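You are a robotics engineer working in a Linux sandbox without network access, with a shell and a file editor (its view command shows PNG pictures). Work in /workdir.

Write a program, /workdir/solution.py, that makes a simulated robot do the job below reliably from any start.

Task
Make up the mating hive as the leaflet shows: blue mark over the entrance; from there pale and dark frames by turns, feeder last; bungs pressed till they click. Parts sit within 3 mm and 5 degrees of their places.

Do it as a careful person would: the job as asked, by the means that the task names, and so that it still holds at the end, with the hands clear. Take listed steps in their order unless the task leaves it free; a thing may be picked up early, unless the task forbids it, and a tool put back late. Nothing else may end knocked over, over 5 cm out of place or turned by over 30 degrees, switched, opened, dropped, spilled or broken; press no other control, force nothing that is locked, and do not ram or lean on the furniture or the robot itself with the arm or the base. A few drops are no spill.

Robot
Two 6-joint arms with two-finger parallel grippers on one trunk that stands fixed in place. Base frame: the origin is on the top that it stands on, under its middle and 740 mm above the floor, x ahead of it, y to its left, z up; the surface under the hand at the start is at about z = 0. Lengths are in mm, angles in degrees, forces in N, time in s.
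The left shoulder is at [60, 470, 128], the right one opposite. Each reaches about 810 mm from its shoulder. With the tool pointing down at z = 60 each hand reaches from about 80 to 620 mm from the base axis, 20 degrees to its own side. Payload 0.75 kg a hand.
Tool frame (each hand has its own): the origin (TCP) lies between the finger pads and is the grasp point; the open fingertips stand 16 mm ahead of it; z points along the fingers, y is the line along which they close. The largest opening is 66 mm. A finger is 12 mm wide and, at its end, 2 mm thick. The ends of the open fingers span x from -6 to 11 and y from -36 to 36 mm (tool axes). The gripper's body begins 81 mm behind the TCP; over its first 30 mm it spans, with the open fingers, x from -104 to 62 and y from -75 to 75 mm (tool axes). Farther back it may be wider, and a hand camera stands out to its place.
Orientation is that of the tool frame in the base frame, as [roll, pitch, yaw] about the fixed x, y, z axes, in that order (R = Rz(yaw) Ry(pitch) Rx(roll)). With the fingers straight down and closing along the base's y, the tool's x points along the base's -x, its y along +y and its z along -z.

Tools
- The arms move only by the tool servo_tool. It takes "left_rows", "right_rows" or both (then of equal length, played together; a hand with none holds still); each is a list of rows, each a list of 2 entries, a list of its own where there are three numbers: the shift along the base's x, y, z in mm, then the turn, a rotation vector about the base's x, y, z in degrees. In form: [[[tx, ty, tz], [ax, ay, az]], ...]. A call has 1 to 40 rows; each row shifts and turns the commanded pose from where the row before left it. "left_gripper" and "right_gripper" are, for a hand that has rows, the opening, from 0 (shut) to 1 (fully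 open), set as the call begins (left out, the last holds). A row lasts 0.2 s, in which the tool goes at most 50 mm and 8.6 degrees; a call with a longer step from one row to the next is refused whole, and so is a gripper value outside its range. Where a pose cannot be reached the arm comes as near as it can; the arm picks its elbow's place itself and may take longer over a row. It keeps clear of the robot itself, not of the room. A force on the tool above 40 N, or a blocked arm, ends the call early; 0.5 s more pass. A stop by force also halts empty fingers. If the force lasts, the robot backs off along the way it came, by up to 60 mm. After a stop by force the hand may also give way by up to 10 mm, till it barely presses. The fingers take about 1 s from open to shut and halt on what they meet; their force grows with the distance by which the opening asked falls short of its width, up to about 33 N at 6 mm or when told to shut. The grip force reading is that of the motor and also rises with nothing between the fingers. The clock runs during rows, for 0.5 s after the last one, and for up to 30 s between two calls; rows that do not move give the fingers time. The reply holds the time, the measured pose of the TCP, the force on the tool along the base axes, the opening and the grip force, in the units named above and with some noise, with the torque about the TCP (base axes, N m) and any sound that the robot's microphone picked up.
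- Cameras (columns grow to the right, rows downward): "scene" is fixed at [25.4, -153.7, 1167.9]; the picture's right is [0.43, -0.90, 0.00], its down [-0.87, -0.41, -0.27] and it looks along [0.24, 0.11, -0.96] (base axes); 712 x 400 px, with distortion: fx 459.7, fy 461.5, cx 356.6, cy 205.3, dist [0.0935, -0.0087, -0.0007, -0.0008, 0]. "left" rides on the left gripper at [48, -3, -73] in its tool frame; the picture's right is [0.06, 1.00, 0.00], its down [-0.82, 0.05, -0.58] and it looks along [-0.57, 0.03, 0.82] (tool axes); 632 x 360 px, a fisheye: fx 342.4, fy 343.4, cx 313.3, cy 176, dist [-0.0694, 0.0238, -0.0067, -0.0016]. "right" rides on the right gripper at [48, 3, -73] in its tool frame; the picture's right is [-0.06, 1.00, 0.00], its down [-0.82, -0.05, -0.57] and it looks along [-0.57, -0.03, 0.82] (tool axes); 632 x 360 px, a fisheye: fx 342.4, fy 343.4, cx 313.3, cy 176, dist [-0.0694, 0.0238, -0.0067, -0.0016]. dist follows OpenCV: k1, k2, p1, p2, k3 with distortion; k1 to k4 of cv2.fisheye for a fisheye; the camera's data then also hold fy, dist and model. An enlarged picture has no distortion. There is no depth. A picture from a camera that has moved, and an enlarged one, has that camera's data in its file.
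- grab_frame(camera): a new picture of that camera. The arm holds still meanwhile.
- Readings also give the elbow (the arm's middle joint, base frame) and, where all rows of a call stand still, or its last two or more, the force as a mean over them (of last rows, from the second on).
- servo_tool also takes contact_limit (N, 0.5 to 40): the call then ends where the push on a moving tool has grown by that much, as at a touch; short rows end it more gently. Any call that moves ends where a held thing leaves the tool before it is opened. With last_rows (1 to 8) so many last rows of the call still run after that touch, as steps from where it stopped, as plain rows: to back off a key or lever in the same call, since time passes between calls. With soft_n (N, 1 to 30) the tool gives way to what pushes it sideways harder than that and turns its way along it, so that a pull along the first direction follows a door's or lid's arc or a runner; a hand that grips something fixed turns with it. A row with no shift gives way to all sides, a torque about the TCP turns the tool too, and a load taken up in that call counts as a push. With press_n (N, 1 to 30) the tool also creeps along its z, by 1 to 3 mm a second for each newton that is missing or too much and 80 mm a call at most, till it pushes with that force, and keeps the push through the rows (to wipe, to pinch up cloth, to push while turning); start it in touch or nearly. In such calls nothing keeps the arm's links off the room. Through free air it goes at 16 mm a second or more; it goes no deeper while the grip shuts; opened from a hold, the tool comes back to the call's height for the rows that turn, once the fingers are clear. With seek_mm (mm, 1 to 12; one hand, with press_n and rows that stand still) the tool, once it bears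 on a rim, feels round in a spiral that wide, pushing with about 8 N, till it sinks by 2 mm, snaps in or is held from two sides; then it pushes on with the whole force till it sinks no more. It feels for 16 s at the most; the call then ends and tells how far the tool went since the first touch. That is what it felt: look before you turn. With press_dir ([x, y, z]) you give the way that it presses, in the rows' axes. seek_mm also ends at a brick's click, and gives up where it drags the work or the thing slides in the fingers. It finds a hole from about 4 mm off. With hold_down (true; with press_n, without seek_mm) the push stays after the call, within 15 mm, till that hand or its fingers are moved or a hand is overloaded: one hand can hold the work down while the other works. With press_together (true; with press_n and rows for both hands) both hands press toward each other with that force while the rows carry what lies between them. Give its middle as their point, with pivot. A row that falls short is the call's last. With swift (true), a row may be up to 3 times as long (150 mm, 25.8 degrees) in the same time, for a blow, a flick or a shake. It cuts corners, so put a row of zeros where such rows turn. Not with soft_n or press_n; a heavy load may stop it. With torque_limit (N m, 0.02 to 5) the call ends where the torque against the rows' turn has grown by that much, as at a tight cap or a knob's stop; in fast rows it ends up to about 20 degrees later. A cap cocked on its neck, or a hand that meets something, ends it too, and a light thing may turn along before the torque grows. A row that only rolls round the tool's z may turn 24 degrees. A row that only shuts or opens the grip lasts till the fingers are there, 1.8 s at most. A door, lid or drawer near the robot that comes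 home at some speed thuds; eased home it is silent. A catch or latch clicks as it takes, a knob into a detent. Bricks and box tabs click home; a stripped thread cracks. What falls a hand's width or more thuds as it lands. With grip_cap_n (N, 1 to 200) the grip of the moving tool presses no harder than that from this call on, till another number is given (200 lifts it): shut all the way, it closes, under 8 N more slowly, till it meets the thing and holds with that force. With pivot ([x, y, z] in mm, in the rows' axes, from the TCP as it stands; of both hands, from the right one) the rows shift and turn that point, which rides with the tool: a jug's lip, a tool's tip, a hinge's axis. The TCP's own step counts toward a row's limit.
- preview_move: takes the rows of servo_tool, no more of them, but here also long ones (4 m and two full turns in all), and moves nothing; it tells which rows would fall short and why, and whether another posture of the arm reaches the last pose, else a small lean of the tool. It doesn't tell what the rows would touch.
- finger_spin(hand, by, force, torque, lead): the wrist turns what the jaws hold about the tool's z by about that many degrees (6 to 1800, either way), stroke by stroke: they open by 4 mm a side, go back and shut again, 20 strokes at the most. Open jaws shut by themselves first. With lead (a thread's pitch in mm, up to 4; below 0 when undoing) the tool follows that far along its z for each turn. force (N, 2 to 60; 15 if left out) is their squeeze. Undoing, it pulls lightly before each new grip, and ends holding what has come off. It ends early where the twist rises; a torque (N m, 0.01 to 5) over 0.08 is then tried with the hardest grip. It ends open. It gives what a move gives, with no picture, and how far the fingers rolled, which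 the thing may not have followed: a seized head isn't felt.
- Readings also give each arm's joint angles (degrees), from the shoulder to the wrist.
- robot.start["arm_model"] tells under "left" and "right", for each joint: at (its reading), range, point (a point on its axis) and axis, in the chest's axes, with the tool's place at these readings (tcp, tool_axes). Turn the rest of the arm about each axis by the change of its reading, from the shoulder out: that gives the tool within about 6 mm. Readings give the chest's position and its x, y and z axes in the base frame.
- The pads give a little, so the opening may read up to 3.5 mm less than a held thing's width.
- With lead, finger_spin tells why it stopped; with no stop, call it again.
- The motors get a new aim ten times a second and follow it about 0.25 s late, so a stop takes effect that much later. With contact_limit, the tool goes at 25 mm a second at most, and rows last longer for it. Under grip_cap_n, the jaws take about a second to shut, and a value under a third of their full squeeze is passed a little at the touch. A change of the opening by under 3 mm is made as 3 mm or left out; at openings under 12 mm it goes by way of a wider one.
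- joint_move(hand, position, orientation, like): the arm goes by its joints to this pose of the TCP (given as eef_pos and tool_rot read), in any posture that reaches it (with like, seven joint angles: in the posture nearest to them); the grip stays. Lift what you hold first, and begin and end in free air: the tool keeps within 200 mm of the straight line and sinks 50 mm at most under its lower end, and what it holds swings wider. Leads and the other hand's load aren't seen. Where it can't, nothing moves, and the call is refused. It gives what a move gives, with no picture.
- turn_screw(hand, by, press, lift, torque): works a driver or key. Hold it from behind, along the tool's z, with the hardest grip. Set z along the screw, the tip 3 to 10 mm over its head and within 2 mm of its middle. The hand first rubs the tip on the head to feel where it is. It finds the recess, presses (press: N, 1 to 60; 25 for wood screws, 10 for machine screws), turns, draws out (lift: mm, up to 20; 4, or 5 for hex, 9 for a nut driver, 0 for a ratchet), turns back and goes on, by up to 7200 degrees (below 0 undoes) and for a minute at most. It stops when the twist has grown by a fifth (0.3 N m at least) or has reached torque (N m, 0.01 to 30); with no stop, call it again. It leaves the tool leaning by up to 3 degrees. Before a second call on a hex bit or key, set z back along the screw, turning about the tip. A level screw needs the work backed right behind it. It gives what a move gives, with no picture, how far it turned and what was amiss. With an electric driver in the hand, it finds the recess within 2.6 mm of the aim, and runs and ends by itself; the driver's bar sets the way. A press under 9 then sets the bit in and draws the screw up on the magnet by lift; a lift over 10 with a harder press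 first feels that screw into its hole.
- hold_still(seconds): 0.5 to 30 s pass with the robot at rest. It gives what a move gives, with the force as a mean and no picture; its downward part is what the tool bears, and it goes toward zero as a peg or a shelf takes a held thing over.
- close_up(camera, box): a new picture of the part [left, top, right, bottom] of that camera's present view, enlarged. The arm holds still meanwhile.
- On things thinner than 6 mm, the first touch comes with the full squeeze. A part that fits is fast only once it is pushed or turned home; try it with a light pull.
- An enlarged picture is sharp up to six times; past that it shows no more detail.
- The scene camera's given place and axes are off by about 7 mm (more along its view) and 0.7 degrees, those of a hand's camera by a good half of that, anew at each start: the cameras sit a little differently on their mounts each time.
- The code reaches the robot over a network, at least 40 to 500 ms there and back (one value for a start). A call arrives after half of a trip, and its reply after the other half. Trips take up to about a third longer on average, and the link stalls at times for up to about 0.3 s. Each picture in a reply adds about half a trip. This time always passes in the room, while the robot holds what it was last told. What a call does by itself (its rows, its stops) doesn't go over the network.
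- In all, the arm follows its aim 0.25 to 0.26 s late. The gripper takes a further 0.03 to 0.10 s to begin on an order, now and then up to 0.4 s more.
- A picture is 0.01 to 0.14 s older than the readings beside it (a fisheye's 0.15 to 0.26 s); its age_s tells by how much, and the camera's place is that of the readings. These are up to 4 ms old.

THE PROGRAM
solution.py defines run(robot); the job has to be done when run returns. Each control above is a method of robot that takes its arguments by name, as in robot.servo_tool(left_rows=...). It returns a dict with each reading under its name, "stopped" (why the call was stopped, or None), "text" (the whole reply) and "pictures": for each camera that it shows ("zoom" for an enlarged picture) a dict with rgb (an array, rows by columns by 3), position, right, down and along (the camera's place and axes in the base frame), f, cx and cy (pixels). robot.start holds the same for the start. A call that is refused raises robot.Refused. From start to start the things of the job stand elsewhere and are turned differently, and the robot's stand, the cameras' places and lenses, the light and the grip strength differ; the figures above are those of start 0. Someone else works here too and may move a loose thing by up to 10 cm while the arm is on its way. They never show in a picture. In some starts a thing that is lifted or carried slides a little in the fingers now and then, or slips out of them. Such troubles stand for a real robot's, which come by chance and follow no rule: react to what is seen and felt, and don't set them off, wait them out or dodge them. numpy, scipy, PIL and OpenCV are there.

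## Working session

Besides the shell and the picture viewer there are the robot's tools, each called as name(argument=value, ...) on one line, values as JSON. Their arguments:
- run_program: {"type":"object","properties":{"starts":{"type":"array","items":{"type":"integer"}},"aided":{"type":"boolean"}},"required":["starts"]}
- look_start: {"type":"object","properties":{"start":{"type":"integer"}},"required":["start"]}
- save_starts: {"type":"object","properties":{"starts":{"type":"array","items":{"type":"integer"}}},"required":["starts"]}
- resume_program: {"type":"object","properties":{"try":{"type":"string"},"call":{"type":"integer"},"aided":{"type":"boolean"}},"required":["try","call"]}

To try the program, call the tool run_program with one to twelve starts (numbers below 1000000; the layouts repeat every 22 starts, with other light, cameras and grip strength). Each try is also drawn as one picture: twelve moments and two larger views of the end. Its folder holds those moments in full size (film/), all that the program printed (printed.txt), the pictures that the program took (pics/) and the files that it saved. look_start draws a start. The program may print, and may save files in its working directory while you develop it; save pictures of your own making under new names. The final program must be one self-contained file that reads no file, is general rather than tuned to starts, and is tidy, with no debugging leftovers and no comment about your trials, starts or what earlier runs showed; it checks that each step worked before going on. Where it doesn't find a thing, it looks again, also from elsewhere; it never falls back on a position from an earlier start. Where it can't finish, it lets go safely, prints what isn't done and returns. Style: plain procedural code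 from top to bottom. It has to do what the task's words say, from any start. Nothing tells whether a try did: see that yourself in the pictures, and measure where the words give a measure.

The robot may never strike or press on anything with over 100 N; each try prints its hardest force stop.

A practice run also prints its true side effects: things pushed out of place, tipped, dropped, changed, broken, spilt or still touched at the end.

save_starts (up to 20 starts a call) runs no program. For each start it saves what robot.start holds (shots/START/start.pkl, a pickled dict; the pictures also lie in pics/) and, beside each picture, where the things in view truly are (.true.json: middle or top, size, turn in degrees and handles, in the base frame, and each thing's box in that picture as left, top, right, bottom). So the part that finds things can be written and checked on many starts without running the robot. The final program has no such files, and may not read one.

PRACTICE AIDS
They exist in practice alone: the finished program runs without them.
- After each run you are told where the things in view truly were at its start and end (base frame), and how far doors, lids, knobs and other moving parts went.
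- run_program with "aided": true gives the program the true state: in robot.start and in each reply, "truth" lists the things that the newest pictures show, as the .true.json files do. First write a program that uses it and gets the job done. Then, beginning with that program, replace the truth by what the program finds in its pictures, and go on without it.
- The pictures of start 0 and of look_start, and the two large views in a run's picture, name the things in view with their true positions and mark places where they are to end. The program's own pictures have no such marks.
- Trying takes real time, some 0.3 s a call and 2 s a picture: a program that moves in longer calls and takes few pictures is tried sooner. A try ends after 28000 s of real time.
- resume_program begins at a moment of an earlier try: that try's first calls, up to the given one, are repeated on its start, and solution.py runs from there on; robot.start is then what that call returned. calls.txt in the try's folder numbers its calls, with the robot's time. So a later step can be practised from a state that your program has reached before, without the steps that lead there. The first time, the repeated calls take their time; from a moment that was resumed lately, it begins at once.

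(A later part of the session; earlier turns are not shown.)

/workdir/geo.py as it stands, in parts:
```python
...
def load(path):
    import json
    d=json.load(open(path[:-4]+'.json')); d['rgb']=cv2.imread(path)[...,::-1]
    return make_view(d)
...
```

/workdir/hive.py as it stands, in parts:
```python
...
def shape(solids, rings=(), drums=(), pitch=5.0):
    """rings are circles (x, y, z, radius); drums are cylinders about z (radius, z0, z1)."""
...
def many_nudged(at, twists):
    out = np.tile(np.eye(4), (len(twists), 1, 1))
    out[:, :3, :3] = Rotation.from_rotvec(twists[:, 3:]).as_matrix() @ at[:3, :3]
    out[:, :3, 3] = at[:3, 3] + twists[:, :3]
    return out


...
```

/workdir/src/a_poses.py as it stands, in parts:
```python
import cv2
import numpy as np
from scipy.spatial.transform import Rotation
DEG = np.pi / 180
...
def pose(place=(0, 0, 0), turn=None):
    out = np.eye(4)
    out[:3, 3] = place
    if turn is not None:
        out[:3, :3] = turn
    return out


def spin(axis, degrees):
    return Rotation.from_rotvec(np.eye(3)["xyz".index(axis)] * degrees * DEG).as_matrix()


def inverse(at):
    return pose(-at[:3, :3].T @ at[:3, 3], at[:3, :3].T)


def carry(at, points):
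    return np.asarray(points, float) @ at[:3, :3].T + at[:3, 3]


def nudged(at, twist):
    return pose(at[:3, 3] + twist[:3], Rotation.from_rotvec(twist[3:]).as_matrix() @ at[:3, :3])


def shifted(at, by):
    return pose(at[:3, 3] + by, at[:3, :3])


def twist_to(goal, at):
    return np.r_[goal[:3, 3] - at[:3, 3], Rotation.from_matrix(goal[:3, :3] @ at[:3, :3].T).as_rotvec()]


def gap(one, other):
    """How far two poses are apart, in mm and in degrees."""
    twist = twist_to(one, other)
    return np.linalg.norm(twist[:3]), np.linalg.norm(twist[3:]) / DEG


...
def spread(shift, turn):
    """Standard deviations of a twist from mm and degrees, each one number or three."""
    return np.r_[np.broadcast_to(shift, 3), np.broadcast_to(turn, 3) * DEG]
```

```bash
cd /workdir; cat dev.py geo.py mock.py build.py mont.py
```

```text
import pickle
from hive import *
def read_pose(r,h): return pose(r[h+'_eef_pos'],Rotation.from_euler('xyz',r[h+'_tool_rot'],degrees=True).as_matrix())
def read_q(r,h): return np.delete(np.array(r[h+'_joint angles']),2)
def look_pose(target,dist,yaw,lean,bank=0):
    R=hand_turn(yaw,lean,bank); cam=np.array(target,float)-R@np.array([-.57,0,.82])*dist
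    return pose(cam-R@np.array([48,0,-73.]),R)
class Arm:
    def __init__(s,robot):
        s.robot=robot; s.r=robot.start; s.cmd={h:read_pose(s.r,h) for h in HANDS}; s.log=[]; s.moves=[]
    def goq(s,h,q,rest=1,speed=1,quiet=True,**k):
        q0=joints_for(h,s.cmd[h])[0]
        n=1
        while True:
            Ts=[s.cmd[h]]+[tool_pose(h,q0+(q-q0)*(i+1)/n) for i in range(n)]
            tw=np.array([twist_to(b,a) for a,b in zip(Ts,Ts[1:])])
            if np.linalg.norm(tw[:,:3],axis=1).max()<45*speed and np.linalg.norm(tw[:,3:],axis=1).max()<8*DEG*speed: break
            n+=1
        rows=[[list(t[:3]),list(t[3:]/DEG)] for t in tw]+[[[0,0,0],[0,0,0]]]*rest
        for i in range(0,len(rows),40): s.r=s.robot.servo_tool(**{h+'_rows':rows[i:i+40]},**k)
        s.cmd[h]=Ts[-1]
        qr=read_q(s.r,h); s.moves.append((h,q.copy(),qr,read_pose(s.r,h),s.r[h+'_force'],s.r['t']))
        if not quiet or s.r['stopped'] or np.abs(qr-q).max()>3: print(h,'dq',(q-q0).round(1),'err',(qr-q).round(2),s.r[h+'_force'],s.r[h+'_gripper_width'],s.r['stopped'] or '')
        return s.r
    def go(s,h,T,**k):
        q,sp=joints_for(h,T)
        if sp<5: print('unreachable',h,T[:3,3],sp,q); return None
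        return s.goq(h,q,**k)
    def snap(s,cam,box=None,tag=''):
        r=s.robot.grab_frame(camera=cam) if box is None else s.robot.close_up(camera=cam,box=[int(b) for b in box])
        p=list(r['pictures'].values())[0]
        s.log.append(dict(cam=cam,box=box,tag=tag,pic=p,read={k:v for k,v in s.r.items() if k not in('pictures','text')},cmd=dict(s.cmd),move=len(s.moves)))
        return p
    def save(s,name='log.pkl'):
        pickle.dump(dict(log=s.log,start=s.robot.start,moves=s.moves),open(name,'wb'))
def watchdog(seconds):
    import threading,os,sys
    def bark():
        print('WATCHDOG: real time is up',flush=True); os._exit(3)
    t=threading.Timer(seconds,bark); t.daemon=True; t.start()
# parametric geometry, for measuring
from hive import *
P=dict(f_pl=10,f_rail=24,f_rw=12,f_x0=-87,f_sx0=-92,f_sx1=-87,f_sy=42,f_sz=21,f_px0=-74,f_px1=-62,f_qx0=94,f_qx1=106,f_py0=40,f_py1=52,f_pz=29,f_pt=3,f_pt2=3,
 b_end=12,b_side=12,b_top=6,b_ledge=84,b_pitch=26,b_pw=3,b_py0=53,b_py1=59,b_pz=93,b_pt=1.5,
 r_bar=7,r_tl=16,r_tw=5,r_th=12,r_cl=48,r_cw=7,
 c_rim=8,c_bot=8,c_fl=15,c_hx=62,c_hr=12,c_gx=-38,c_gr=8,
 o_h=28,o_hl=40,o_hw=9,k_n=13,k_h=7)
def solids(name,P):
    g=type('o',(),P)
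    if name=='floor':
        return [box(-119,119,-65,65,0,g.f_pl),box(119-g.f_rw,119,-65+g.f_rw,65-g.f_rw,g.f_pl,g.f_rail)]+mirrored([box(g.f_x0,119,65-g.f_rw,65,g.f_pl,g.f_rail),
          box(g.f_sx0,g.f_sx1,g.f_sy,65-g.f_rw,g.f_pl,g.f_sz),box(g.f_px0,g.f_px1,g.f_py0,g.f_py1,g.f_pl,g.f_pz),box(g.f_px0,g.f_px1,g.f_py0,g.f_py1,g.f_pz,37,(g.f_pt,g.f_pt2,g.f_pt2,g.f_pt)),
          box(g.f_qx0,g.f_qx1,g.f_py0,g.f_py1,g.f_pl,g.f_pz),box(g.f_qx0,g.f_qx1,g.f_py0,g.f_py1,g.f_pz,37,(g.f_pt2,g.f_pt,g.f_pt2,g.f_pt))],'y'),[]
    if name=='body':
        e=103-g.b_end
        return mirrored([box(e,103,-65,65,0,100)],'x')+mirrored([box(-e,e,65-g.b_side,65,0,g.b_ledge),box(-e,e,65-g.b_top,65,g.b_ledge,100)]+
          [box((i-2.5)*g.b_pitch-g.b_pw,(i-2.5)*g.b_pitch+g.b_pw,g.b_py0,g.b_py1,g.b_ledge,g.b_pz,g.b_pt) for i in range(6)],'y'),[]
    if name=='frame':
        t=85-g.r_th
        return [box(-9,9,-59,59,t-g.r_bar,t),box(-g.r_tw,g.r_tw,-g.r_tl,g.r_tl,t,85),box(-g.r_cw,g.r_cw,-g.r_cl,g.r_cl,0,t-g.r_bar)],[]
    if name=='cover':
        return [box(-103,103,-65,65,g.c_bot,g.c_fl)]+mirrored([box(103-g.c_rim,103,-65,65,g.c_fl,35)],'x')+mirrored([box(-103+g.c_rim,103-g.c_rim,65-g.c_rim,65,g.c_fl,35)],'y'),[(g.c_hx,0,g.c_fl,g.c_hr),(g.c_gx,0,g.c_fl,g.c_gr)]
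    if name=='roof':
        return [box(-111.5,111.5,-73.5,73.5,0,g.o_h),box(-g.o_hl,g.o_hl,-g.o_hw,g.o_hw,g.o_h,46)],[]
    if name=='block':
        return [box(-6,6,-52,52,g.k_h,14)]+mirrored([box(-6,6,g.k_n,52,0,g.k_h)],'y'),[]
def draw(view,camera,things,scale=1,colour=(255,0,255)):
    im=cv2.resize(np.clip(view['rgb'],0,255).astype(np.uint8)[...,::-1],None,fx=scale,fy=scale,interpolation=cv2.INTER_CUBIC).copy()
    for i,(form,at) in enumerate(things):
        p,w,k=outline(view,camera,form,at,things[:i]+things[i+1:])
        if not len(p): continue
        px,n=traces(view,inverse(camera)@at,p,w)
        for q in px: cv2.circle(im,tuple(np.round(((q+.5)*scale-.5)*16).astype(int)),14,colour,-1,cv2.LINE_AA,4)
    return im
def load(path):
    import json
    d=json.load(open(path[:-4]+'.json')); d['rgb']=cv2.imread(path)[...,::-1]
    return make_view(d)
P.update(g_xa=-24,g_xb=22,g_t=20,g_ta=-6,g_tb=6,g_tt=2,g_in=0,g_lean=0)
def fingers(P,w):
    g=type('o',(),P); y=w/2+g.g_in
    s=box(g.g_xa,g.g_xb,y+g.g_lean,y+g.g_t,-45,16,(g.g_ta-g.g_xa,g.g_xb-g.g_tb,-g.g_lean,g.g_t-g.g_tt))
    return mirrored([s],'y'),[]
def fscreen(w):
    y=w/2
    return shape(mirrored([box(-27,25,y-1,y+23,-45,17.5,(19.5,17.5,0,19.5)),box(-34,33,y-1,y+24,-72,-38)],'y'))
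def pts_of(sol,rings,src):
    s=np.array(sol); i,a,b=src[:,:3].astype(int).T
    p=[s[i,a]+src[:,3:]*(s[i,b]-s[i,a])]
    for x,y,z,r in rings:
        an=np.arange(32)*np.pi/16; p.append(np.c_[x+r*np.cos(an),y+r*np.sin(an),np.full(32,z)])
    return np.concatenate(p)
def bundle(groups,P,keys,reaches,sp=3.0):
    """groups: list of (shots,items); items with 'maker' get their form from P"""
    P0=dict(P)
    for reach in reaches:
        cache={}
        H=np.eye(len(keys))/sp**2; g=np.array([P0[k]-P[k] for k in keys])/sp**2; data=[]
        for shots,items in groups:
            for it in items.values():
                if 'maker' in it:
                    mk=it['maker']
                    if mk not in cache:
                        f=lambda P:mk[0](mk[1],P) if mk[0] is solids else mk[0](P,mk[1])
                        sol,rg=f(P); form=shape(sol,rg); p0=pts_of(sol,rg,form['sources'])
                        cache[mk]=form,np.stack([(pts_of(*f({**P,k:P[k]+.01}),form['sources'])-p0)/.01 for k in keys],-1)
                    it['form'],it['dp']=cache[mk]; it['seen']=True
            free=[n for n,t in items.items() if t['doubt'] is not None]; slot={n:slice(6*i,6*i+6) for i,n in enumerate(free)}
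            A,B,O,M=[],[],[],[]
            for view,cam in shots:
                for n,t in items.items():
                    if not t['seen']: continue
                    pts,ways,k=outline(view,items[cam]['at'],t['form'],t['at'],[(o['form'],o['at']) for kk,o in items.items() if kk!=n and o['form'] is not None and o.get('only',cam)==cam])
                    if not len(pts): continue
                    px,nr=traces(view,inverse(items[cam]['at'])@t['at'],pts,ways); pl,sl=slopes(view,items[cam]['at'],t['at'],pts,nr)
                    row=np.zeros((len(pts),6*len(free)))
                    for key,sg in((n,1),(cam,-1)):
                        if key in slot: row[:,slot[key]]=sg*np.c_[sl,np.cross(pl-items[key]['at'][:3,3],sl)]
                    o,m=find_edges(view,px,nr,reach); A.append(row); O.append(o); M.append(m)
                    B.append(np.einsum('nk,nkp->np',sl@t['at'][:3,:3],t['dp'][k]) if 'dp' in t else np.zeros((len(pts),len(keys))))
            A,B,O,M=map(np.concatenate,(A,B,O,M)); wd=max(reach/2.5,.8)
            lk=M*np.exp(-.5*(O/wd)**2); W=lk/(lk.sum(1,keepdims=True)+.25)/2; w=W.sum(1); y=(W*O).sum(1)
            F=np.concatenate([items[n]['doubt'] for n in free])**-2.; pull=np.concatenate([twist_to(items[n]['guess'],items[n]['at']) for n in free])
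            Ai=np.linalg.inv((A.T*w)@A+np.diag(F)); C=(A.T*w)@B; a=A.T@y+F*pull
            H+=(B.T*w)@B-C.T@Ai@C; g+=B.T@y-C.T@Ai@a; data.append((items,slot,Ai,C,a))
        d=np.linalg.solve(H,g)
        for items,slot,Ai,C,a in data:
            st=Ai@(a-C@d)
            for n in slot: items[n]['at']=nudged(items[n]['at'],st[slot[n]])
        for k,x in zip(keys,d): P[k]+=x
    sg=np.sqrt(np.diag(np.linalg.inv(H)))
    print(', '.join(f'{k}={P[k]:.1f}({s:.1f})' for k,s in zip(keys,sg)))
P.update(g_xa=-17,g_xb=17,g_t=15,g_lean=1,g_xa2=-17,g_xb2=17,g_t2=15,g_lean2=1,g_ta=-5.5,g_tb=5.5,g_tt=1.5,g_in=0)
def fingers(P,w):
    g=type('o',(),P); y=w/2+g.g_in
    f=lambda xa,xb,t,l: box(xa,xb,y+l,y+t,-20,16,(g.g_ta-xa,xb-g.g_tb,-l,t-g.g_tt))
    return [f(g.g_xa,g.g_xb,g.g_t,g.g_lean),f(g.g_xa2,g.g_xb2,g.g_t2,g.g_lean2)*[1,-1,1]],[]
_shape=shape
def fshape(sol,rg=()):
    s=_shape(sol,rg)
    if len(sol)==2 and sol[0][4,2]==16:
        keep=np.array([(int(a),int(b)) in((0,4),(2,6),(4,5),(5,6)) for _,a,b,_ in s['sources']])
        s=_shape(sol,rg,pitch=2); keep=np.array([(int(a),int(b)) in((0,4),(2,6),(4,5)) for _,a,b,_ in s['sources']])
        for k in('points','ways','sources'): s[k]=s[k][keep]
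        s['planes']=s['planes']+[0,0,0,100]
    return s
shape=fshape
P.update(g_xa=-16,g_xb=13.5,g_t=14,g_lean=1.7,g_xa2=-16,g_xb2=13.5,g_t2=14,g_lean2=1.7,g_ta=-5,g_tb=5,g_tt=1.5,g_in=-1.1)
P.update(g_xa=-13.8,g_xb=15.1,g_t=15.4,g_lean=2.8,g_xa2=-13.8,g_xb2=15.1,g_t2=15.4,g_lean2=2.8,g_ta=-2.4,g_tb=7.4,g_tt=1.5,g_in=-0.9)
P.update(f_pl=12,f_rail=26,f_rw=12,f_x0=-94,f_sx0=-93.5,f_sx1=-88.5,f_sy=41,f_sz=21,f_px0=-74.4,f_px1=-62.3,f_qx0=94.2,f_qx1=106.4,f_py0=40.3,f_py1=52.5,f_pz=30.8,f_pt=2.4,f_pt2=2.4,
 b_top=5,b_ledge=74,b_pw=3,b_py0=53,b_py1=60,b_pz=83,b_pt=1.5,r_tw=5.8,r_th=15.7,c_fl=13,c_gx=-40,o_h=25,o_hl=44.5,o_hw=9.5,k_n=12,
 w_x=160,w_y=440,w_rx=146,w_ry0=53,w_ry1=63,w_rz=74,w_rc=-175)
_solids=solids
def solids(name,P):
    g=type('o',(),P)
    if name=='board':
        return [box(-g.w_x,g.w_x,-g.w_y,g.w_y,0,9)]+[s+[0,g.w_rc,0] for s in mirrored([box(-g.w_rx,g.w_rx,g.w_ry0,g.w_ry1,9,g.w_rz)],'y')],[]
    return _solids(name,P)
# dry run of a practice program against a stub, to prove that it ends
import pickle,runpy,sys,numpy as np
class R:
    Refused=Exception
    start=pickle.load(open('/workdir/shots/0/start.pkl','rb')); n=0
    def __getattr__(s,k):
        def f(**a): R.n+=1; return R.start
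        return f
import io,contextlib,os
os.makedirs('/tmp/mock',exist_ok=True); os.chdir('/tmp/mock')
with contextlib.redirect_stdout(io.StringIO()): runpy.run_path('/workdir/solution.py')['run'](R())
print('ended after',R.n,'calls')
import glob,sys
def build(out='hive.py',extra=()):
    s=''.join(open(f).read() for f in sorted(glob.glob('/workdir/src/*.py')))
    for f in extra: s+='\n\n'+open(f).read()
    open('/workdir/'+out,'w').write(s)
if __name__=='__main__':
    build('hive.py')
    if len(sys.argv)>1: build('solution.py',[a for a in sys.argv[1:] if a!='-'])
import sys,cv2,numpy as np
def mont(files,out,cols=2,scale=1.0,label=True):
    ims=[]
    for f in files:
        im=cv2.imread(f) if isinstance(f,str) else f
        if scale!=1: im=cv2.resize(im,None,fx=scale,fy=scale,interpolation=cv2.INTER_AREA if scale<1 else cv2.INTER_CUBIC)
        if label and isinstance(f,str): cv2.putText(im,f.split('/')[-1][:-4],(3,12),0,0.4,(0,255,255),1)
        ims.append(im)
    h=max(i.shape[0] for i in ims);w=max(i.shape[1] for i in ims)
    ims=[np.pad(i,((0,h-i.shape[0]),(0,w-i.shape[1]),(0,0))) for i in ims]
    while len(ims)%cols: ims.append(ims[0]*0)
    cv2.imwrite(out,np.vstack([np.hstack(ims[i:i+cols]) for i in range(0,len(ims),cols)]))
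if __name__=='__main__':
    mont(sys.argv[4:],sys.argv[1],int(sys.argv[2]),float(sys.argv[3]))
```

View /workdir/start0/pics/000_scene.png

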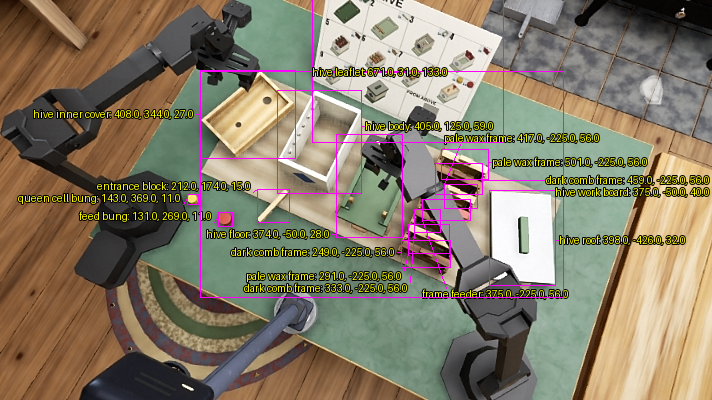

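```bash
cd /workdir; ls v runs runs/*| head -120; cat tab.py; python3 -c "
import json
d=json.load(open('shots/0/pics/000_scene.true.json')) if __import__('os').path.exists('shots/0/pics/000_scene.true.json') else None
print(json.dumps(d)[:3500])"; ls shots/0/pics
```

```text
runs:
002_start1
003_start0
004_start0
005_start0
006_start0
007_start0
008_start22
009_start0

runs/002_start1:
pics

runs/003_start0:
film
film.png
pics
printed.txt
solution.py

runs/004_start0:
calls.txt
film
film.png
pics
printed.txt
solution.py

runs/005_start0:
calls.txt
film
film.png
pics
printed.txt
solution.py

runs/006_start0:
calls.txt
film
film.png
log.pkl
pics
printed.txt
solution.py

runs/007_start0:
pics
printed.txt
solution.py

runs/008_start22:
pics
printed.txt
solution.py

runs/009_start0:
calls.txt
film
film.png
log.pkl
pics
printed.txt
solution.py

v:
a.png
b.png
m0.png
m12.png
m18.png
m6.png
import json,pickle,sys
import numpy as np
from collections import defaultdict
T=defaultdict(list)
for s in range(20):
    seen={}
    d=json.load(open(f'shots/{s}/pics/000_scene.true.json'))
    for t in d['things']:
        T[t['name']].append((s,t['centre'],t['size'],t['yaw'],t['tilt'],t['foot_top_z'],{k:v for k,v in t.items() if k not in('name','centre','size','yaw','tilt','foot_top_z','box')}))
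    p=pickle.load(open(f'shots/{s}/start.pkl','rb'))
    c=p['pictures']['scene']
    print(s,c['position'],c['along'],c['f'],c['rgb'].shape,p['left_eef_pos'],p['right_eef_pos'],p['chest position'],p['arm_model']['left']['point'][0],p['pictures']['left']['f'])
for n,v in T.items():
    if 'frame' in n and 'feeder' not in n: continue
    print(n)
    for x in v: print('  ',*x)
for s in range(20):
    d=json.load(open(f'shots/{s}/pics/000_scene.true.json'))
    fr=sorted([(t['centre'],t['name'][:4],t['yaw']) for t in d['things'] if 'frame' in t['name']])
    print(s,[(n,c[0],c[1],y) for c,n,y in fr])
{"time_s": 0.0, "things": [{"name": "entrance block", "centre": [212.0, 174.0, 15.0], "size": [104.0, 12.0, 14.0], "yaw": -18.0, "tilt": 8, "foot_top_z": [0.0, 29.0], "box": [257, 189, 289, 222]}, {"name": "hive body", "centre": [405.0, 125.0, 59.0], "size": [130.0, 206.0, 100.0], "yaw": -90.0, "tilt": 0, "foot_top_z": [9.0, 109.0], "box": [277, 90, 361, 193]}, {"name": "pale wax frame", "centre": [417.0, -225.0, 56.0], "size": [118.0, 18.0, 85.0], "yaw": -90.0, "tilt": 0, "foot_top_z": [13.0, 98.0], "box": [444, 184, 477, 208]}, {"name": "dark comb frame", "centre": [249.0, -225.0, 56.0], "size": [118.0, 18.0, 85.0], "yaw": -90.0, "tilt": 0, "foot_top_z": [13.0, 98.0], "box": [401, 240, 450, 267]}, {"name": "pale wax frame", "centre": [291.0, -225.0, 56.0], "size": [118.0, 18.0, 85.0], "yaw": -90.0, "tilt": 0, "foot_top_z": [13.0, 98.0], "box": [408, 224, 449, 253]}, {"name": "dark comb frame", "centre": [333.0, -225.0, 56.0], "size": [118.0, 18.0, 85.0], "yaw": -90.0, "tilt": 0, "foot_top_z": [13.0, 98.0], "box": [414, 209, 440, 232]}, {"name": "pale wax frame", "centre": [501.0, -225.0, 56.0], "size": [118.0, 18.0, 85.0], "yaw": -90.0, "tilt": 0, "foot_top_z": [13.0, 98.0],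 "box": [441, 149, 488, 179]}, {"name": "dark comb frame", "centre": [459.0, -225.0, 56.0], "size": [118.0, 18.0, 85.0], "yaw": -90.0, "tilt": 0, "foot_top_z": [13.0, 98.0], "box": [435, 163, 482, 194]}, {"name": "frame feeder", "centre": [375.0, -225.0, 56.0], "size": [118.0, 18.0, 85.0], "yaw": -90.0, "tilt": 0, "foot_top_z": [13.0, 98.0], "box": [422, 199, 470, 220]}, {"name": "hive inner cover", "centre": [408.0, 344.0, 27.0], "size": [130.0, 206.0, 35.0], "yaw": -111.0, "tilt": 0, "foot_top_z": [9.0, 44.0], "box": [200, 70, 295, 158]}, {"name": "hive roof", "centre": [398.0, -426.0, 32.0], "size": [147.0, 223.0, 46.0], "yaw": 111.0, "tilt": 0, "foot_top_z": [9.0, 55.0], "box": [489, 190, 555, 285]}, {"name": "feed bung", "centre": [131.0, 269.0, 11.0], "size": [32.0, 32.0, 22.0], "yaw": 16.0, "tilt": 0, "foot_top_z": [0.0, 22.0], "box": [218, 212, 232, 226]}, {"name": "queen cell bung", "centre": [143.0, 369.0, 11.0], "size": [24.0, 24.0, 22.0], "yaw": 163.0, "tilt": 0, "foot_top_z": [0.0, 22.0], "box": [187, 194, 198, 204]}, {"name": "hive floor", "centre": [374.0, -50.0, 28.0], "size": [130.0, 238.0, 37.0], "yaw": -90.0, "tilt": 0, "foot_top_z": [9.0, 46.0], "box": [336, 134, 402, 237]}, {"name": "hive work board", "centre": [375.0, -50.0, 40.0], "size": [880.0, 320.0, 80.0], "yaw": -90.0, "tilt": 0, "foot_top_z": [0.0, 80.0], "box": [200, 71, 563, 297]}, {"name": "hive leaflet", "centre": [671.0, 31.0, 133.0], "size": [420.0, 193.0, 265.0], "yaw": -92.0, "tilt": 0, "foot_top_z": [0.0, 265.0], "box": [312, -2, 503, 142]}]}
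000_left.json
000_left.png
000_left.true.json
000_right.json
000_right.png
000_right.true.json
000_scene.json
000_scene.png
000_scene.true.json
```

```bash
cd /workdir; ls runs/006_start0/pics/*.png | wc -l; ls runs/004_start0/pics/*.png; python3 mont.py v/a.png 5 0.5 $(ls runs/006_start0/pics/*.png | head -30); cat runs/006_start0/printed.txt | tail -30
```

```text
29
runs/004_start0/pics/000_left.png
runs/004_start0/pics/000_right.png
runs/004_start0/pics/000_scene.png
runs/004_start0/pics/002_scene.png
runs/004_start0/pics/003_zoom.png
runs/004_start0/pics/004_zoom.png
runs/004_start0/pics/005_zoom.png
runs/004_start0/pics/006_zoom.png
runs/004_start0/pics/007_zoom.png
runs/004_start0/pics/008_zoom.png
runs/004_start0/pics/009_zoom.png
runs/004_start0/pics/010_zoom.png
runs/004_start0/pics/011_zoom.png
runs/004_start0/pics/012_zoom.png
left cmd [240. 500. 300.] err [4.  1.  2.8] rot [-0.5 -0.2  0. ] F [3.7, 0.3, 2.1] w 66.0 
right cmd [300. -50. 260.] err [ 0.4 -1.8  3.4] rot [ 0.3 -0.3 -0. ] F [-3.7, -8.2, -6.1] w 66.0 
right cmd [309.9 -50.  253.6] err [-3.9 -0.1  5.9] rot [ 0.4 -6.7 -0.1] F [-3.5, -3.4, -2.1] w 66.0 
right cmd [253.5 -50.  159.9] err [-2.7 -1.5 -9.4] rot [-1.4 -5.9 -0.4] F [5.7, 7.8, 2.1] w 66.0 
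right cmd [196.9 -50.  135.6] err [-4.4 -2.  -5.8] rot [-1.1 -6.3  0.3] F [2.4, 5.7, -0.2] w 66.0 
right cmd [ 256.  -115.9  166.4] err [-5.2 -1.  -7.2] rot [ 4.7 -0.1 -0.1] F [-0.6, 0.5, -3.2] w 66.0 
right cmd [ 394.6 -119.8  175.5] err [-7.1 -1.8  3.7] rot [ 6.3 -0.7 -0.2] F [-6.0, -5.5, -3.2] w 66.0 
right cmd [ 323.7 -225.   265.3] err [-0.5  2.3 -2.5] rot [-0.1 -5.8  0. ] F [3.8, 3.5, 1.5] w 66.0 
right cmd [ 249.9 -138.2  220.2] err [-5.5 -4.7  8.3] rot [-6.2 -3.8  0.1] F [-1.7, -5.3, -2.2] w 66.0 
right cmd [ 335.9 -426.   273.6] err [-5.2 -1.   7.9] rot [ 0.9 -6.5 -0.3] F [-4.4, 0.0, -3.4] w 66.0 
right cmd [ 200. -430.  300.] err [-2.  -1.1  9.9] rot [ 0.9 -6.5  0.3] F [3.0, 0.1, 4.0] w 66.0 
left cmd [348.6 125.  304.6] err [-9.7 39.8 -1.6] rot [ 0.1 -2.8  0.4] F [-6.8, 6.9, -7.7] w 66.0 
left cmd [405.  199.3 255.5] err [ -8.2  35.3 -10.8] rot [-1.7  2.3  0.3] F [2.8, -3.4, 0.5] w 66.0 
left cmd [351.6 344.  234.6] err [-8.6 38.6 -4.2] rot [-0.  -1.4 -0.2] F [5.9, -1.3, 2.3] w 66.0 
left cmd [212. 240. 106.] err [-11.1  39.6  -0.3] rot [-2.1  1.4  0.6] F [2.8, -3.7, 0.8] w 66.0 
left cmd [181.6 380.7  72.9] err [  0.3 -11.8  14.6] rot [ 4.7  0.  10.4] F [5.1, -2.3, 0.1] w 66.0 
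```

View /workdir/v/a.png

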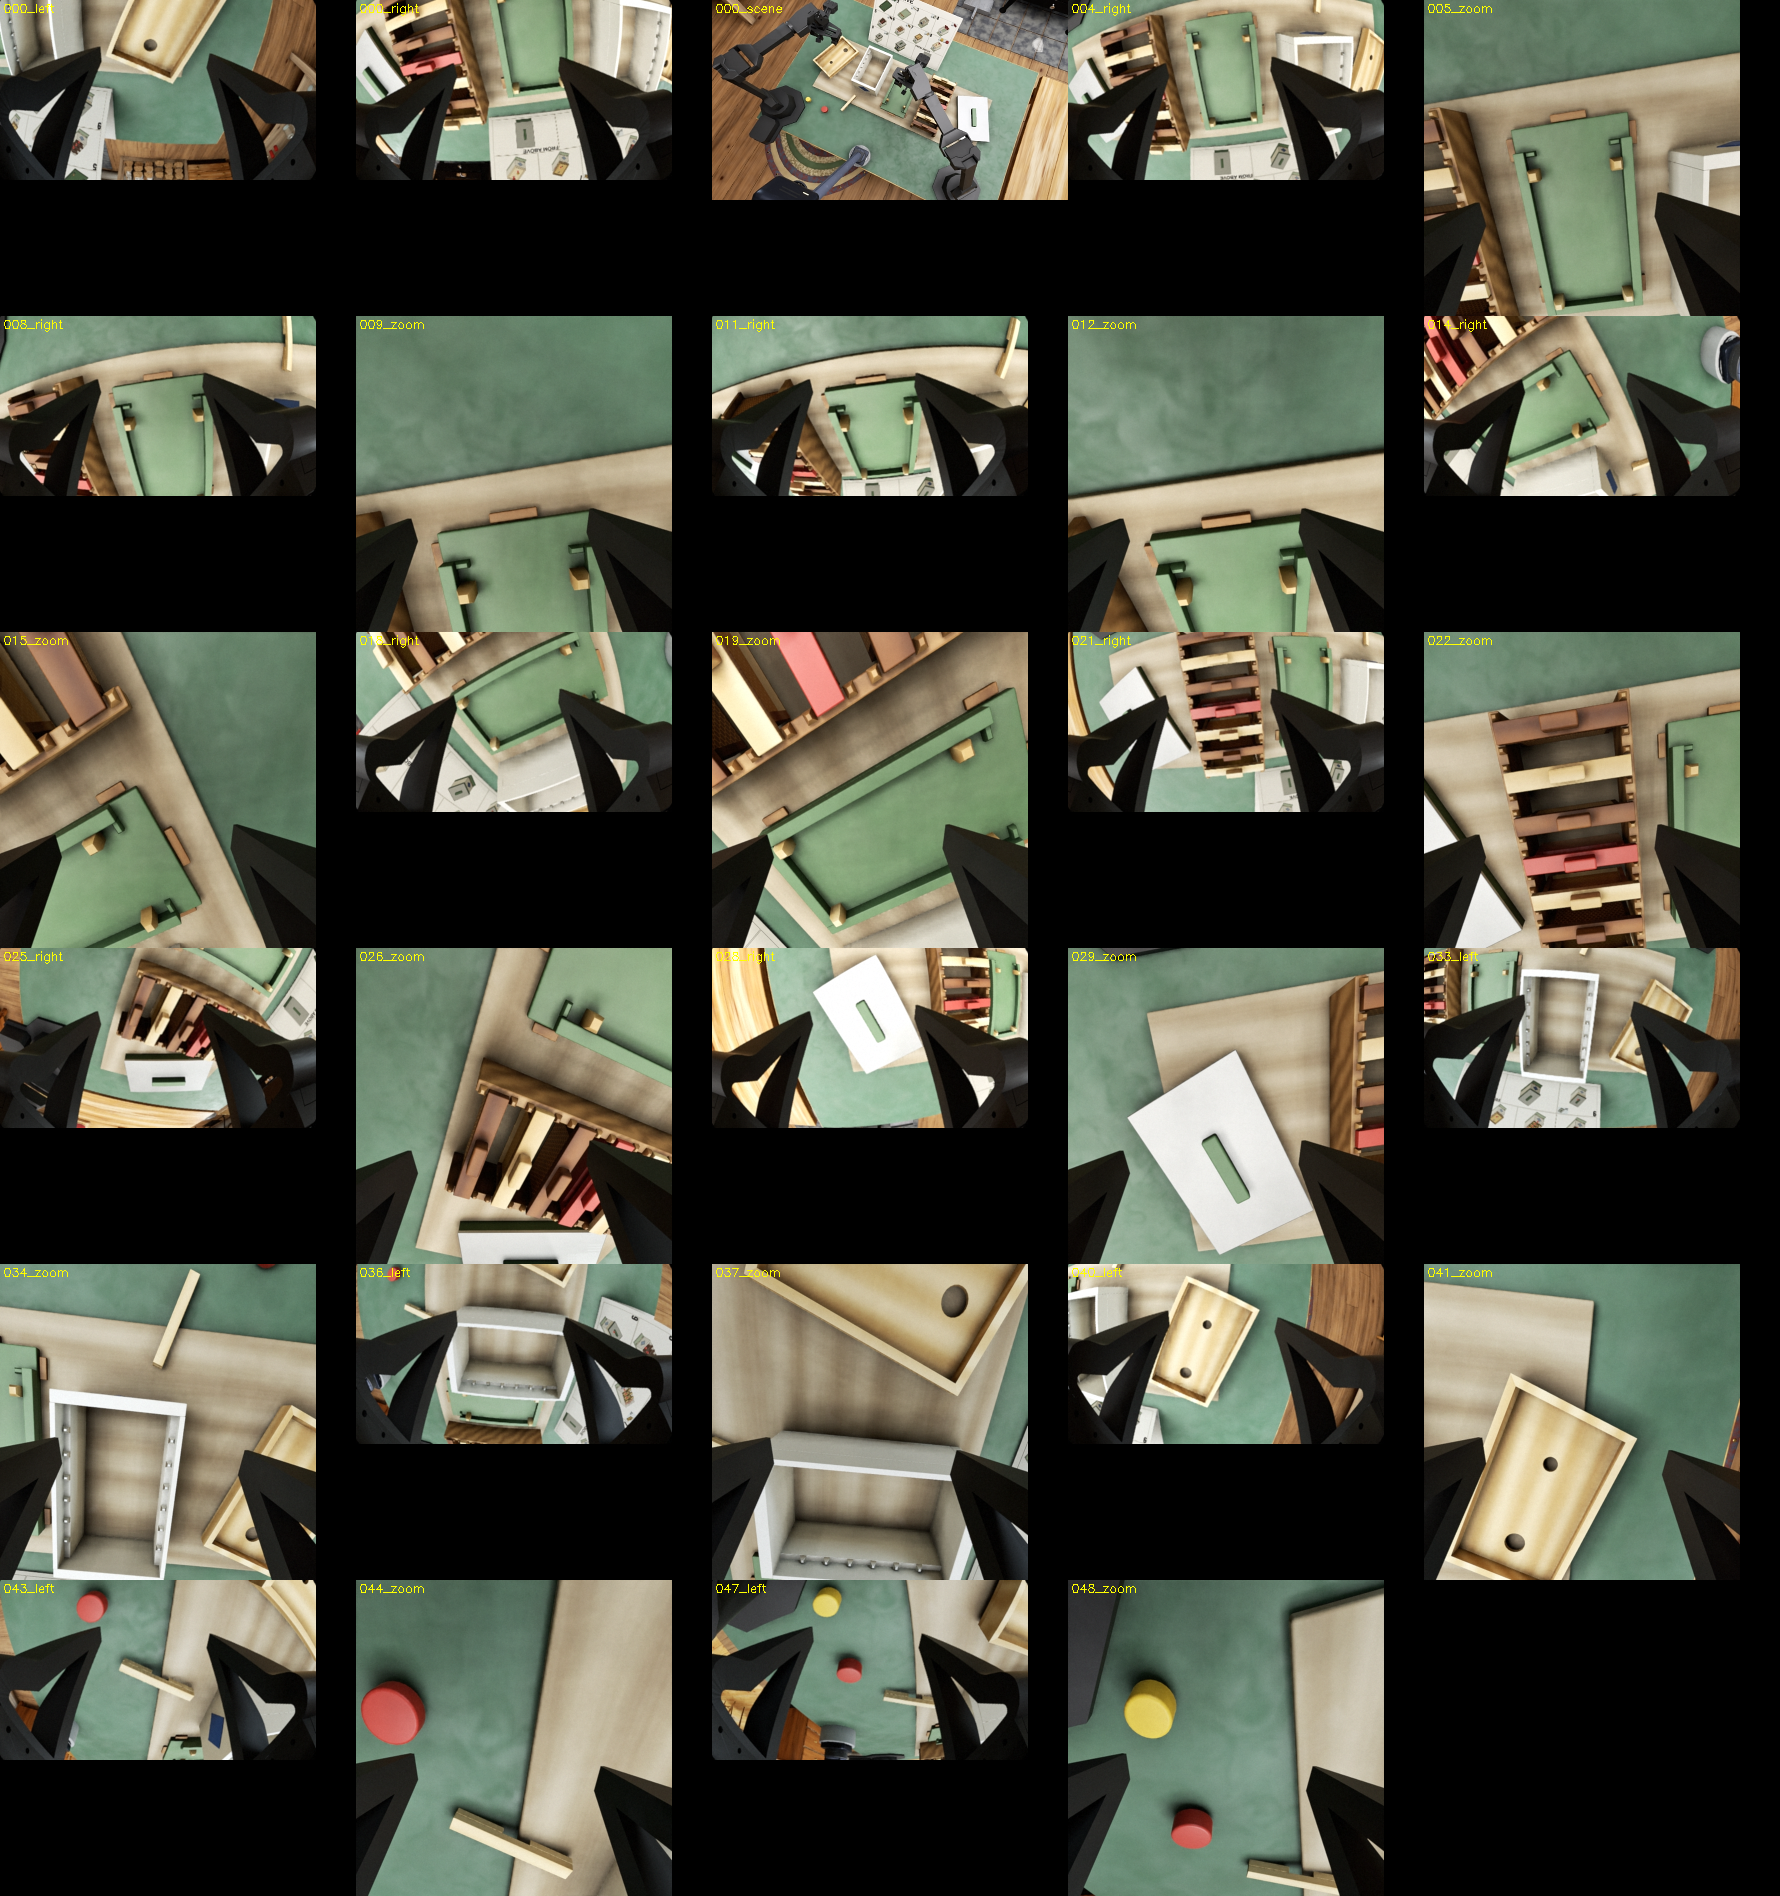

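```bash
cd /workdir; cat > src/c_arms.py <<'EOF'


# ---------------------------------------------------------------------------
# The arms' kinematics. Joint angles are in degrees, and the left arm mirrors the right one.
# ---------------------------------------------------------------------------

OTHER = {"left": "right", "right": "left"}
MIRROR = {"left": -1, "right": 1}
UPPER_ARM, UPPER_ARM_BEND, FOREARM, WRIST_TO_TCP = np.hypot(60, 300), np.arctan2(60, 300), 300.0, 200.0
LINKS = ((0, 0, 0), (0, 0, 0), (60, 0, 300), (0, 0, FOREARM), (0, 0, 0), (0, 0, WRIST_TO_TCP))
JOINT_RANGE = np.array([[-175, 175], [-104, 70], [2, 178], [-175, 175], [-105, 126], [-175, 175]], float)


def shoulder(hand):
    return np.array([60.0, -470.0 * MIRROR[hand], 128.0])


def chain(hand, joints):
    """The pose of each link; the last one is the tool's."""
    at, links = pose(shoulder(hand)), []
    for axis, angle, link in zip("zyyzyz", joints, LINKS):
        at = at @ pose(link, spin(axis, angle * (MIRROR[hand] if axis == "z" else 1)))
        links.append(at)
    return links


def jacobian(hand, joints, point):
    """The twist at a point of the tool for one degree of each joint."""
    links = np.array(chain(hand, joints))
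    axes = np.where(np.array([axis == "z" for axis in "zyyzyz"])[:, None], MIRROR[hand] * links[:, :3, 2], links[:, :3, 1])
    return np.c_[np.cross(axes, point - links[:, :3, 3]), axes].T * DEG


def joints_for(hand, tools):
    """The joint angles (elbow up) for one or many tool poses, and the spare reach in mm, which is negative out of reach."""
    x, y, z = np.moveaxis(tools[..., :3, 3] - WRIST_TO_TCP * tools[..., :3, 2] - shoulder(hand), -1, 0)
    heading, far = np.arctan2(y, x), np.sqrt(x * x + y * y + z * z)
    bend = np.arccos(np.clip((far ** 2 - UPPER_ARM ** 2 - FOREARM ** 2) / (2 * UPPER_ARM * FOREARM), -1, 1))
    lean = np.arctan2(np.hypot(x, y), z) - np.arctan2(FOREARM * np.sin(bend), UPPER_ARM + FOREARM * np.cos(bend))
    rest = spin("y", -(lean + bend) / DEG) @ spin("z", -heading / DEG) @ tools[..., :3, :3]
    sign = MIRROR[hand]
    joints = np.stack([sign * heading, lean - UPPER_ARM_BEND, bend + UPPER_ARM_BEND, sign * np.arctan2(rest[..., 1, 2], rest[..., 0, 2]),
                       np.arccos(np.clip(rest[..., 2, 2], -1, 1)), sign * np.arctan2(rest[..., 2, 1], -rest[..., 2, 0])], -1) / DEG
    leeway = np.minimum(joints - JOINT_RANGE[:, 0], JOINT_RANGE[:, 1] - joints).min(-1) - 5
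    return joints, np.minimum.reduce([UPPER_ARM + FOREARM - far, 3 * leeway, 3 * (joints[..., 4] - 15), np.hypot(x, y) - 80])


def hand_turn(heading, lean=0.0):
    """The tool pointing down with its camera on the side of the heading, then leaning its fingers that way by lean."""
    return spin("z", heading) @ spin("y", -lean) @ np.diag([-1.0, 1, -1])


# ---------------------------------------------------------------------------
# Where a hand truly is. The readings are off by errors in the arm's base, its joints and its
# tool; these 18 numbers are learnt from sightings, in which the hand's camera finds its own pose.
# ---------------------------------------------------------------------------

ERROR_DOUBT = np.r_[spread((12, 12, 4), (0.4, 0.4, 1.0)), np.full(6, 3.0), spread(4, 0.5)]


def base_error(arm):
    return nudged(np.eye(4), arm.errors[:6])


def hand_at(arm, joints=None):
    joints = arm.joints if joints is None else joints
    return base_error(arm) @ chain(arm.hand, joints + arm.errors[6:12])[-1] @ nudged(np.eye(4), arm.errors[12:])


def joints_to(arm, hands):
    """The readings at which the hand truly has these poses, and the spare reach."""
    joints, spare = joints_for(arm.hand, inverse(base_error(arm)) @ hands @ inverse(nudged(np.eye(4), arm.errors[12:])))
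    return joints - arm.errors[6:12], spare


def error_slopes(arm, joints):
    """The camera's pose at these readings, and its twist for a unit of each error."""
    hand = hand_at(arm, joints)
    camera = hand @ arm.mount
    slopes = np.zeros((6, 18))
    slopes[:, 6:12] = jacobian(arm.hand, joints + arm.errors[6:12], carry(inverse(base_error(arm)), camera[:3, 3]))
    for first, frame in ((0, np.eye(4)), (12, hand)):
        slopes[:3, first:first + 3] = slopes[3:, first + 3:first + 6] = frame[:3, :3]
        slopes[:3, first + 3:first + 6] = np.cross(frame[:3, :3].T, camera[:3, 3] - frame[:3, 3]).T
    return camera, slopes


def learn_errors(arm):
    """Fits the errors to all sightings; the newest counts most, and one that disagrees with the rest counts little."""
    for _ in range(5):
        normal, pull = np.diag(ERROR_DOUBT ** -2), -arm.errors * ERROR_DOUBT ** -2
        for age, (joints, seen, covariance) in enumerate(reversed(arm.sightings)):
            camera, slopes = error_slopes(arm, joints)
            miss = twist_to(seen, camera)
            weight = np.linalg.inv(covariance + np.diag(spread(0.2, 0.05) ** 2) * (16 if age else 1))
            weight /= 1 + (miss @ weight @ miss / 20 if age else 0)
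            normal, pull = normal + slopes.T @ weight @ slopes, pull + slopes.T @ weight @ miss
        arm.errors = arm.errors + np.linalg.solve(normal, pull)
    arm.covariance = np.linalg.inv(normal)
EOF
python3 - <<'EOF'
import re
s=open('/workdir/src/a_poses.py').read()
s=s.replace('''def spin(axis, degrees):
    return Rotation.from_rotvec(np.eye(3)["xyz".index(axis)] * degrees * DEG).as_matrix()
''','''def spin(axis, degrees):
    """The turn about a base axis by one angle, or by each of many."""
    i, j = {"x": (1, 2), "y": (2, 0), "z": (0, 1)}[axis]
    out = np.zeros(np.shape(degrees) + (3, 3))
    out[..., 3 - i - j, 3 - i - j] = 1
    out[..., i, i] = out[..., j, j] = np.cos(degrees * DEG)
    out[..., j, i] = np.sin(degrees * DEG)
    out[..., i, j] = -out[..., j, i]
    return out
''').replace('import cv2\n','from types import SimpleNamespace\n\nimport cv2\n')
open('/workdir/src/a_poses.py','w').write(s)
EOF
cat > src/f_motion.py <<'EOF'


# ---------------------------------------------------------------------------
# Moving. Friction stops each joint short of its order, so the order leads the joint
# by an amount that is learnt for each of its two directions.
# ---------------------------------------------------------------------------

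FULL_OPENING = 66.0
FRICTION_LEAD = np.array([0.25, 0.9, 0.28, 0.2, 0.25, 0.2])


def read_tool(reply, hand):
    return pose(reply[hand + "_eef_pos"], Rotation.from_euler("xyz", reply[hand + "_tool_rot"], degrees=True).as_matrix())


def take_readings(job, reply):
    """Notes both arms' joints, refined by the finer reading of the tool's pose, and the openings."""
    for hand, arm in job.arms.items():
        joints = np.delete(np.array(reply[hand + "_joint angles"], float), 2)
        tool, grain = chain(hand, joints)[-1], spread(0.1, 0.1)
        slopes = jacobian(hand, joints, tool[:3, 3]) / grain[:, None]
        arm.joints = joints + np.linalg.solve(slopes.T @ slopes + 100 * np.eye(6), slopes.T @ (twist_to(read_tool(reply, hand), tool) / grain))
        arm.width = reply[hand + "_gripper_width"]
    return reply


def new_arm(hand):
    return SimpleNamespace(hand=hand, joints=None, order=None, lead=np.array([-FRICTION_LEAD, FRICTION_LEAD]), way=np.zeros(6),
                           width=FULL_OPENING, errors=np.zeros(18), covariance=np.diag(ERROR_DOUBT ** 2), sightings=[],
                           mount=None, held=None, grip=None)


def send(job, arm, orders, **options):
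    """Plays joint orders as rows of servo_tool, and returns the last reply."""
    tools = [chain(arm.hand, order)[-1] for order in [arm.order, *orders]]
    rows = []
    for before, after in zip(tools, tools[1:]):
        twist = twist_to(after, before)
        parts = int(max(np.linalg.norm(twist[:3]) / 48, np.linalg.norm(twist[3:]) / DEG / 8.3)) + 1
        rows += [[list(twist[:3] / parts), list(twist[3:] / DEG / parts)]] * parts
    for first in range(0, len(rows), 40):
        reply = take_readings(job, job.robot.servo_tool(**{arm.hand + "_rows": rows[first:first + 40]}, **options))
        if reply["stopped"]:
            break
    arm.order = arm.joints + arm.lead.mean(0) if reply["stopped"] else orders[-1]
    return reply


def drive(job, arm, path, pace=30.0, free=True, **options):
    """Follows a path of joints from rest to rest, at up to pace mm a row. In free air it also learns the leads."""
    path = np.array(path)
    tools = [chain(arm.hand, joints)[-1] for joints in path]
    lengths = np.cumsum([0] + [max(np.multiply(gap(a, b), (1, 5))) + 1e-6 for a, b in zip(tools, tools[1:])])
    share = np.linspace(0, 1, int(1.6 * lengths[-1] / pace) + 3)
    steps = np.stack([np.interp(lengths[-1] * (1 - np.cos(np.pi * share)) / 2, lengths, column) for column in path.T], 1)
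    moving, onward = np.ptp(path, axis=0) > 0.04, np.diff(steps, axis=0) > 0
    leads = np.where(moving, np.where(onward, arm.lead[1], arm.lead[0]), arm.order - path[0])
    before = arm.joints
    reply = send(job, arm, steps + np.r_[leads[:1], leads], **options)
    arm.way = np.where(moving, np.where(onward[-1], 1, -1), arm.way)
    if free and not reply["stopped"]:
        for joint in np.flatnonzero(moving):
            side = int(onward[-1, joint])
            change = arm.order[joint] - arm.joints[joint] - arm.lead[side, joint]
            arm.lead[side, joint] += change
            arm.lead[1 - side, joint] += change * 0.7 * (np.abs(arm.joints - before).max() > 8)
    return not reply["stopped"]


def line_to(arm, goal, start=None):
    """The joints along a straight line of the hand."""
    start = hand_at(arm) if start is None else start
    twist = twist_to(goal, start)
    shares = np.linspace(0, 1, int(max(np.multiply(gap(goal, start), (1, 4))) / 10) + 2)
    return joints_to(arm, many_nudged(start, shares[:, None] * twist))[0]
EOF
cat > dev.py <<'EOF'
# practice helpers
import pickle,time,threading,os,sys
import numpy as np
np.set_printoptions(precision=2,suppress=True,linewidth=200)
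def watchdog(seconds):
    def bark():
        print('WATCHDOG: real time is up',flush=True); os._exit(3)
    t=threading.Timer(seconds,bark); t.daemon=True; t.start()
EOF
cat > x1.py <<'EOF'
def run(robot):
    import sys,time,pickle; sys.path.insert(0,'/workdir')
    import dev; dev.watchdog(420); T0=time.time()
    job=SimpleNamespace(robot=robot,arms={h:new_arm(h) for h in OTHER})
    take_readings(job,robot.start)
    for h,arm in job.arms.items():
        p=[round(v,1) for v in robot.start[h+'_eef_pos']]; p[2]+=20
        r=take_readings(job,robot.joint_move(hand=h,position=p,orientation=[180,0,180]))
        arm.order=joints_for(h,pose(p,hand_turn(0)))[0]
        print(h,'joint_move',arm.order-arm.joints,r['t'],r['text'][:300] if h=='left' else '')
    L,R=job.arms['left'],job.arms['right']
    def go(arm,T,pace=35):
        q,sp=joints_to(arm,T)
        if sp<3: print('unreachable',sp); return
        drive(job,arm,np.linspace(arm.joints,q,12),pace); show('go',arm,T)
    def show(tag,arm,T):
        e=twist_to(T,hand_at(arm)); print(tag,'err',e[:3],e[3:]/DEG,'dq',joints_to(arm,T)[0]-arm.joints,'lead',arm.order-arm.joints)
    r=robot.preview_move(left_rows=[[[-260,40,-205],[0,0,0]],[[-60,30,0],[0,0,0]],[[500,-600,0],[0,0,0]]]); print({k:v for k,v in r.items() if k!='pictures'})
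    r=robot.preview_move(left_rows=[[[-50,0,0],[0,0,0]]]); print({k:v for k,v in r.items() if k!='pictures'})
    go(L,pose((300,330,300),hand_turn(0,0)))
    for T in (pose((455,-50,280),hand_turn(180,-38)),pose((300,-225,260),hand_turn(180,-10)),pose((380,-40,270),hand_turn(60,25))):
        go(R,T)
        for i in range(3):
            drive(job,R,line_to(R,T),8); show(' settle',R,T)
        for dz in (10,30,30,8,6,6,6,3):
            T=shifted(T,(0,0,-dz)); drive(job,R,line_to(R,T),10); show(' down%d'%dz,R,T)
        for d in ((2,0,0),(0,-1.5,0),(-1,1,0),(0,0,5)):
            T=shifted(T,d); drive(job,R,line_to(R,T),10); show(' side%s'%(d,),R,T)
        T=shifted(T,(0,0,90)); drive(job,R,line_to(R,T),20); show(' up',R,T)
    print('time',time.time()-T0)
    pics=[]
    go(L,pose((330,170,330),hand_turn(-90,85)))
    for hd,ln in ((0,0),(90,0),(180,0),(0,45)):
        go(R,pose((330,-110,200),hand_turn(hd,ln)))
        if hd==90: send(job,R,[R.order]*5,right_gripper=0.3)
        pics.append((robot.grab_frame(camera='left')['pictures']['left'],hand_at(R),R.joints,R.width))
    pickle.dump(pics,open('pics.pkl','wb'))
    print('time',time.time()-T0,send(job,R,[R.order])['t'])
EOF
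python3 build.py x1.py; timeout 100 python3 mock.py
```

```text
ended after 237 calls
```

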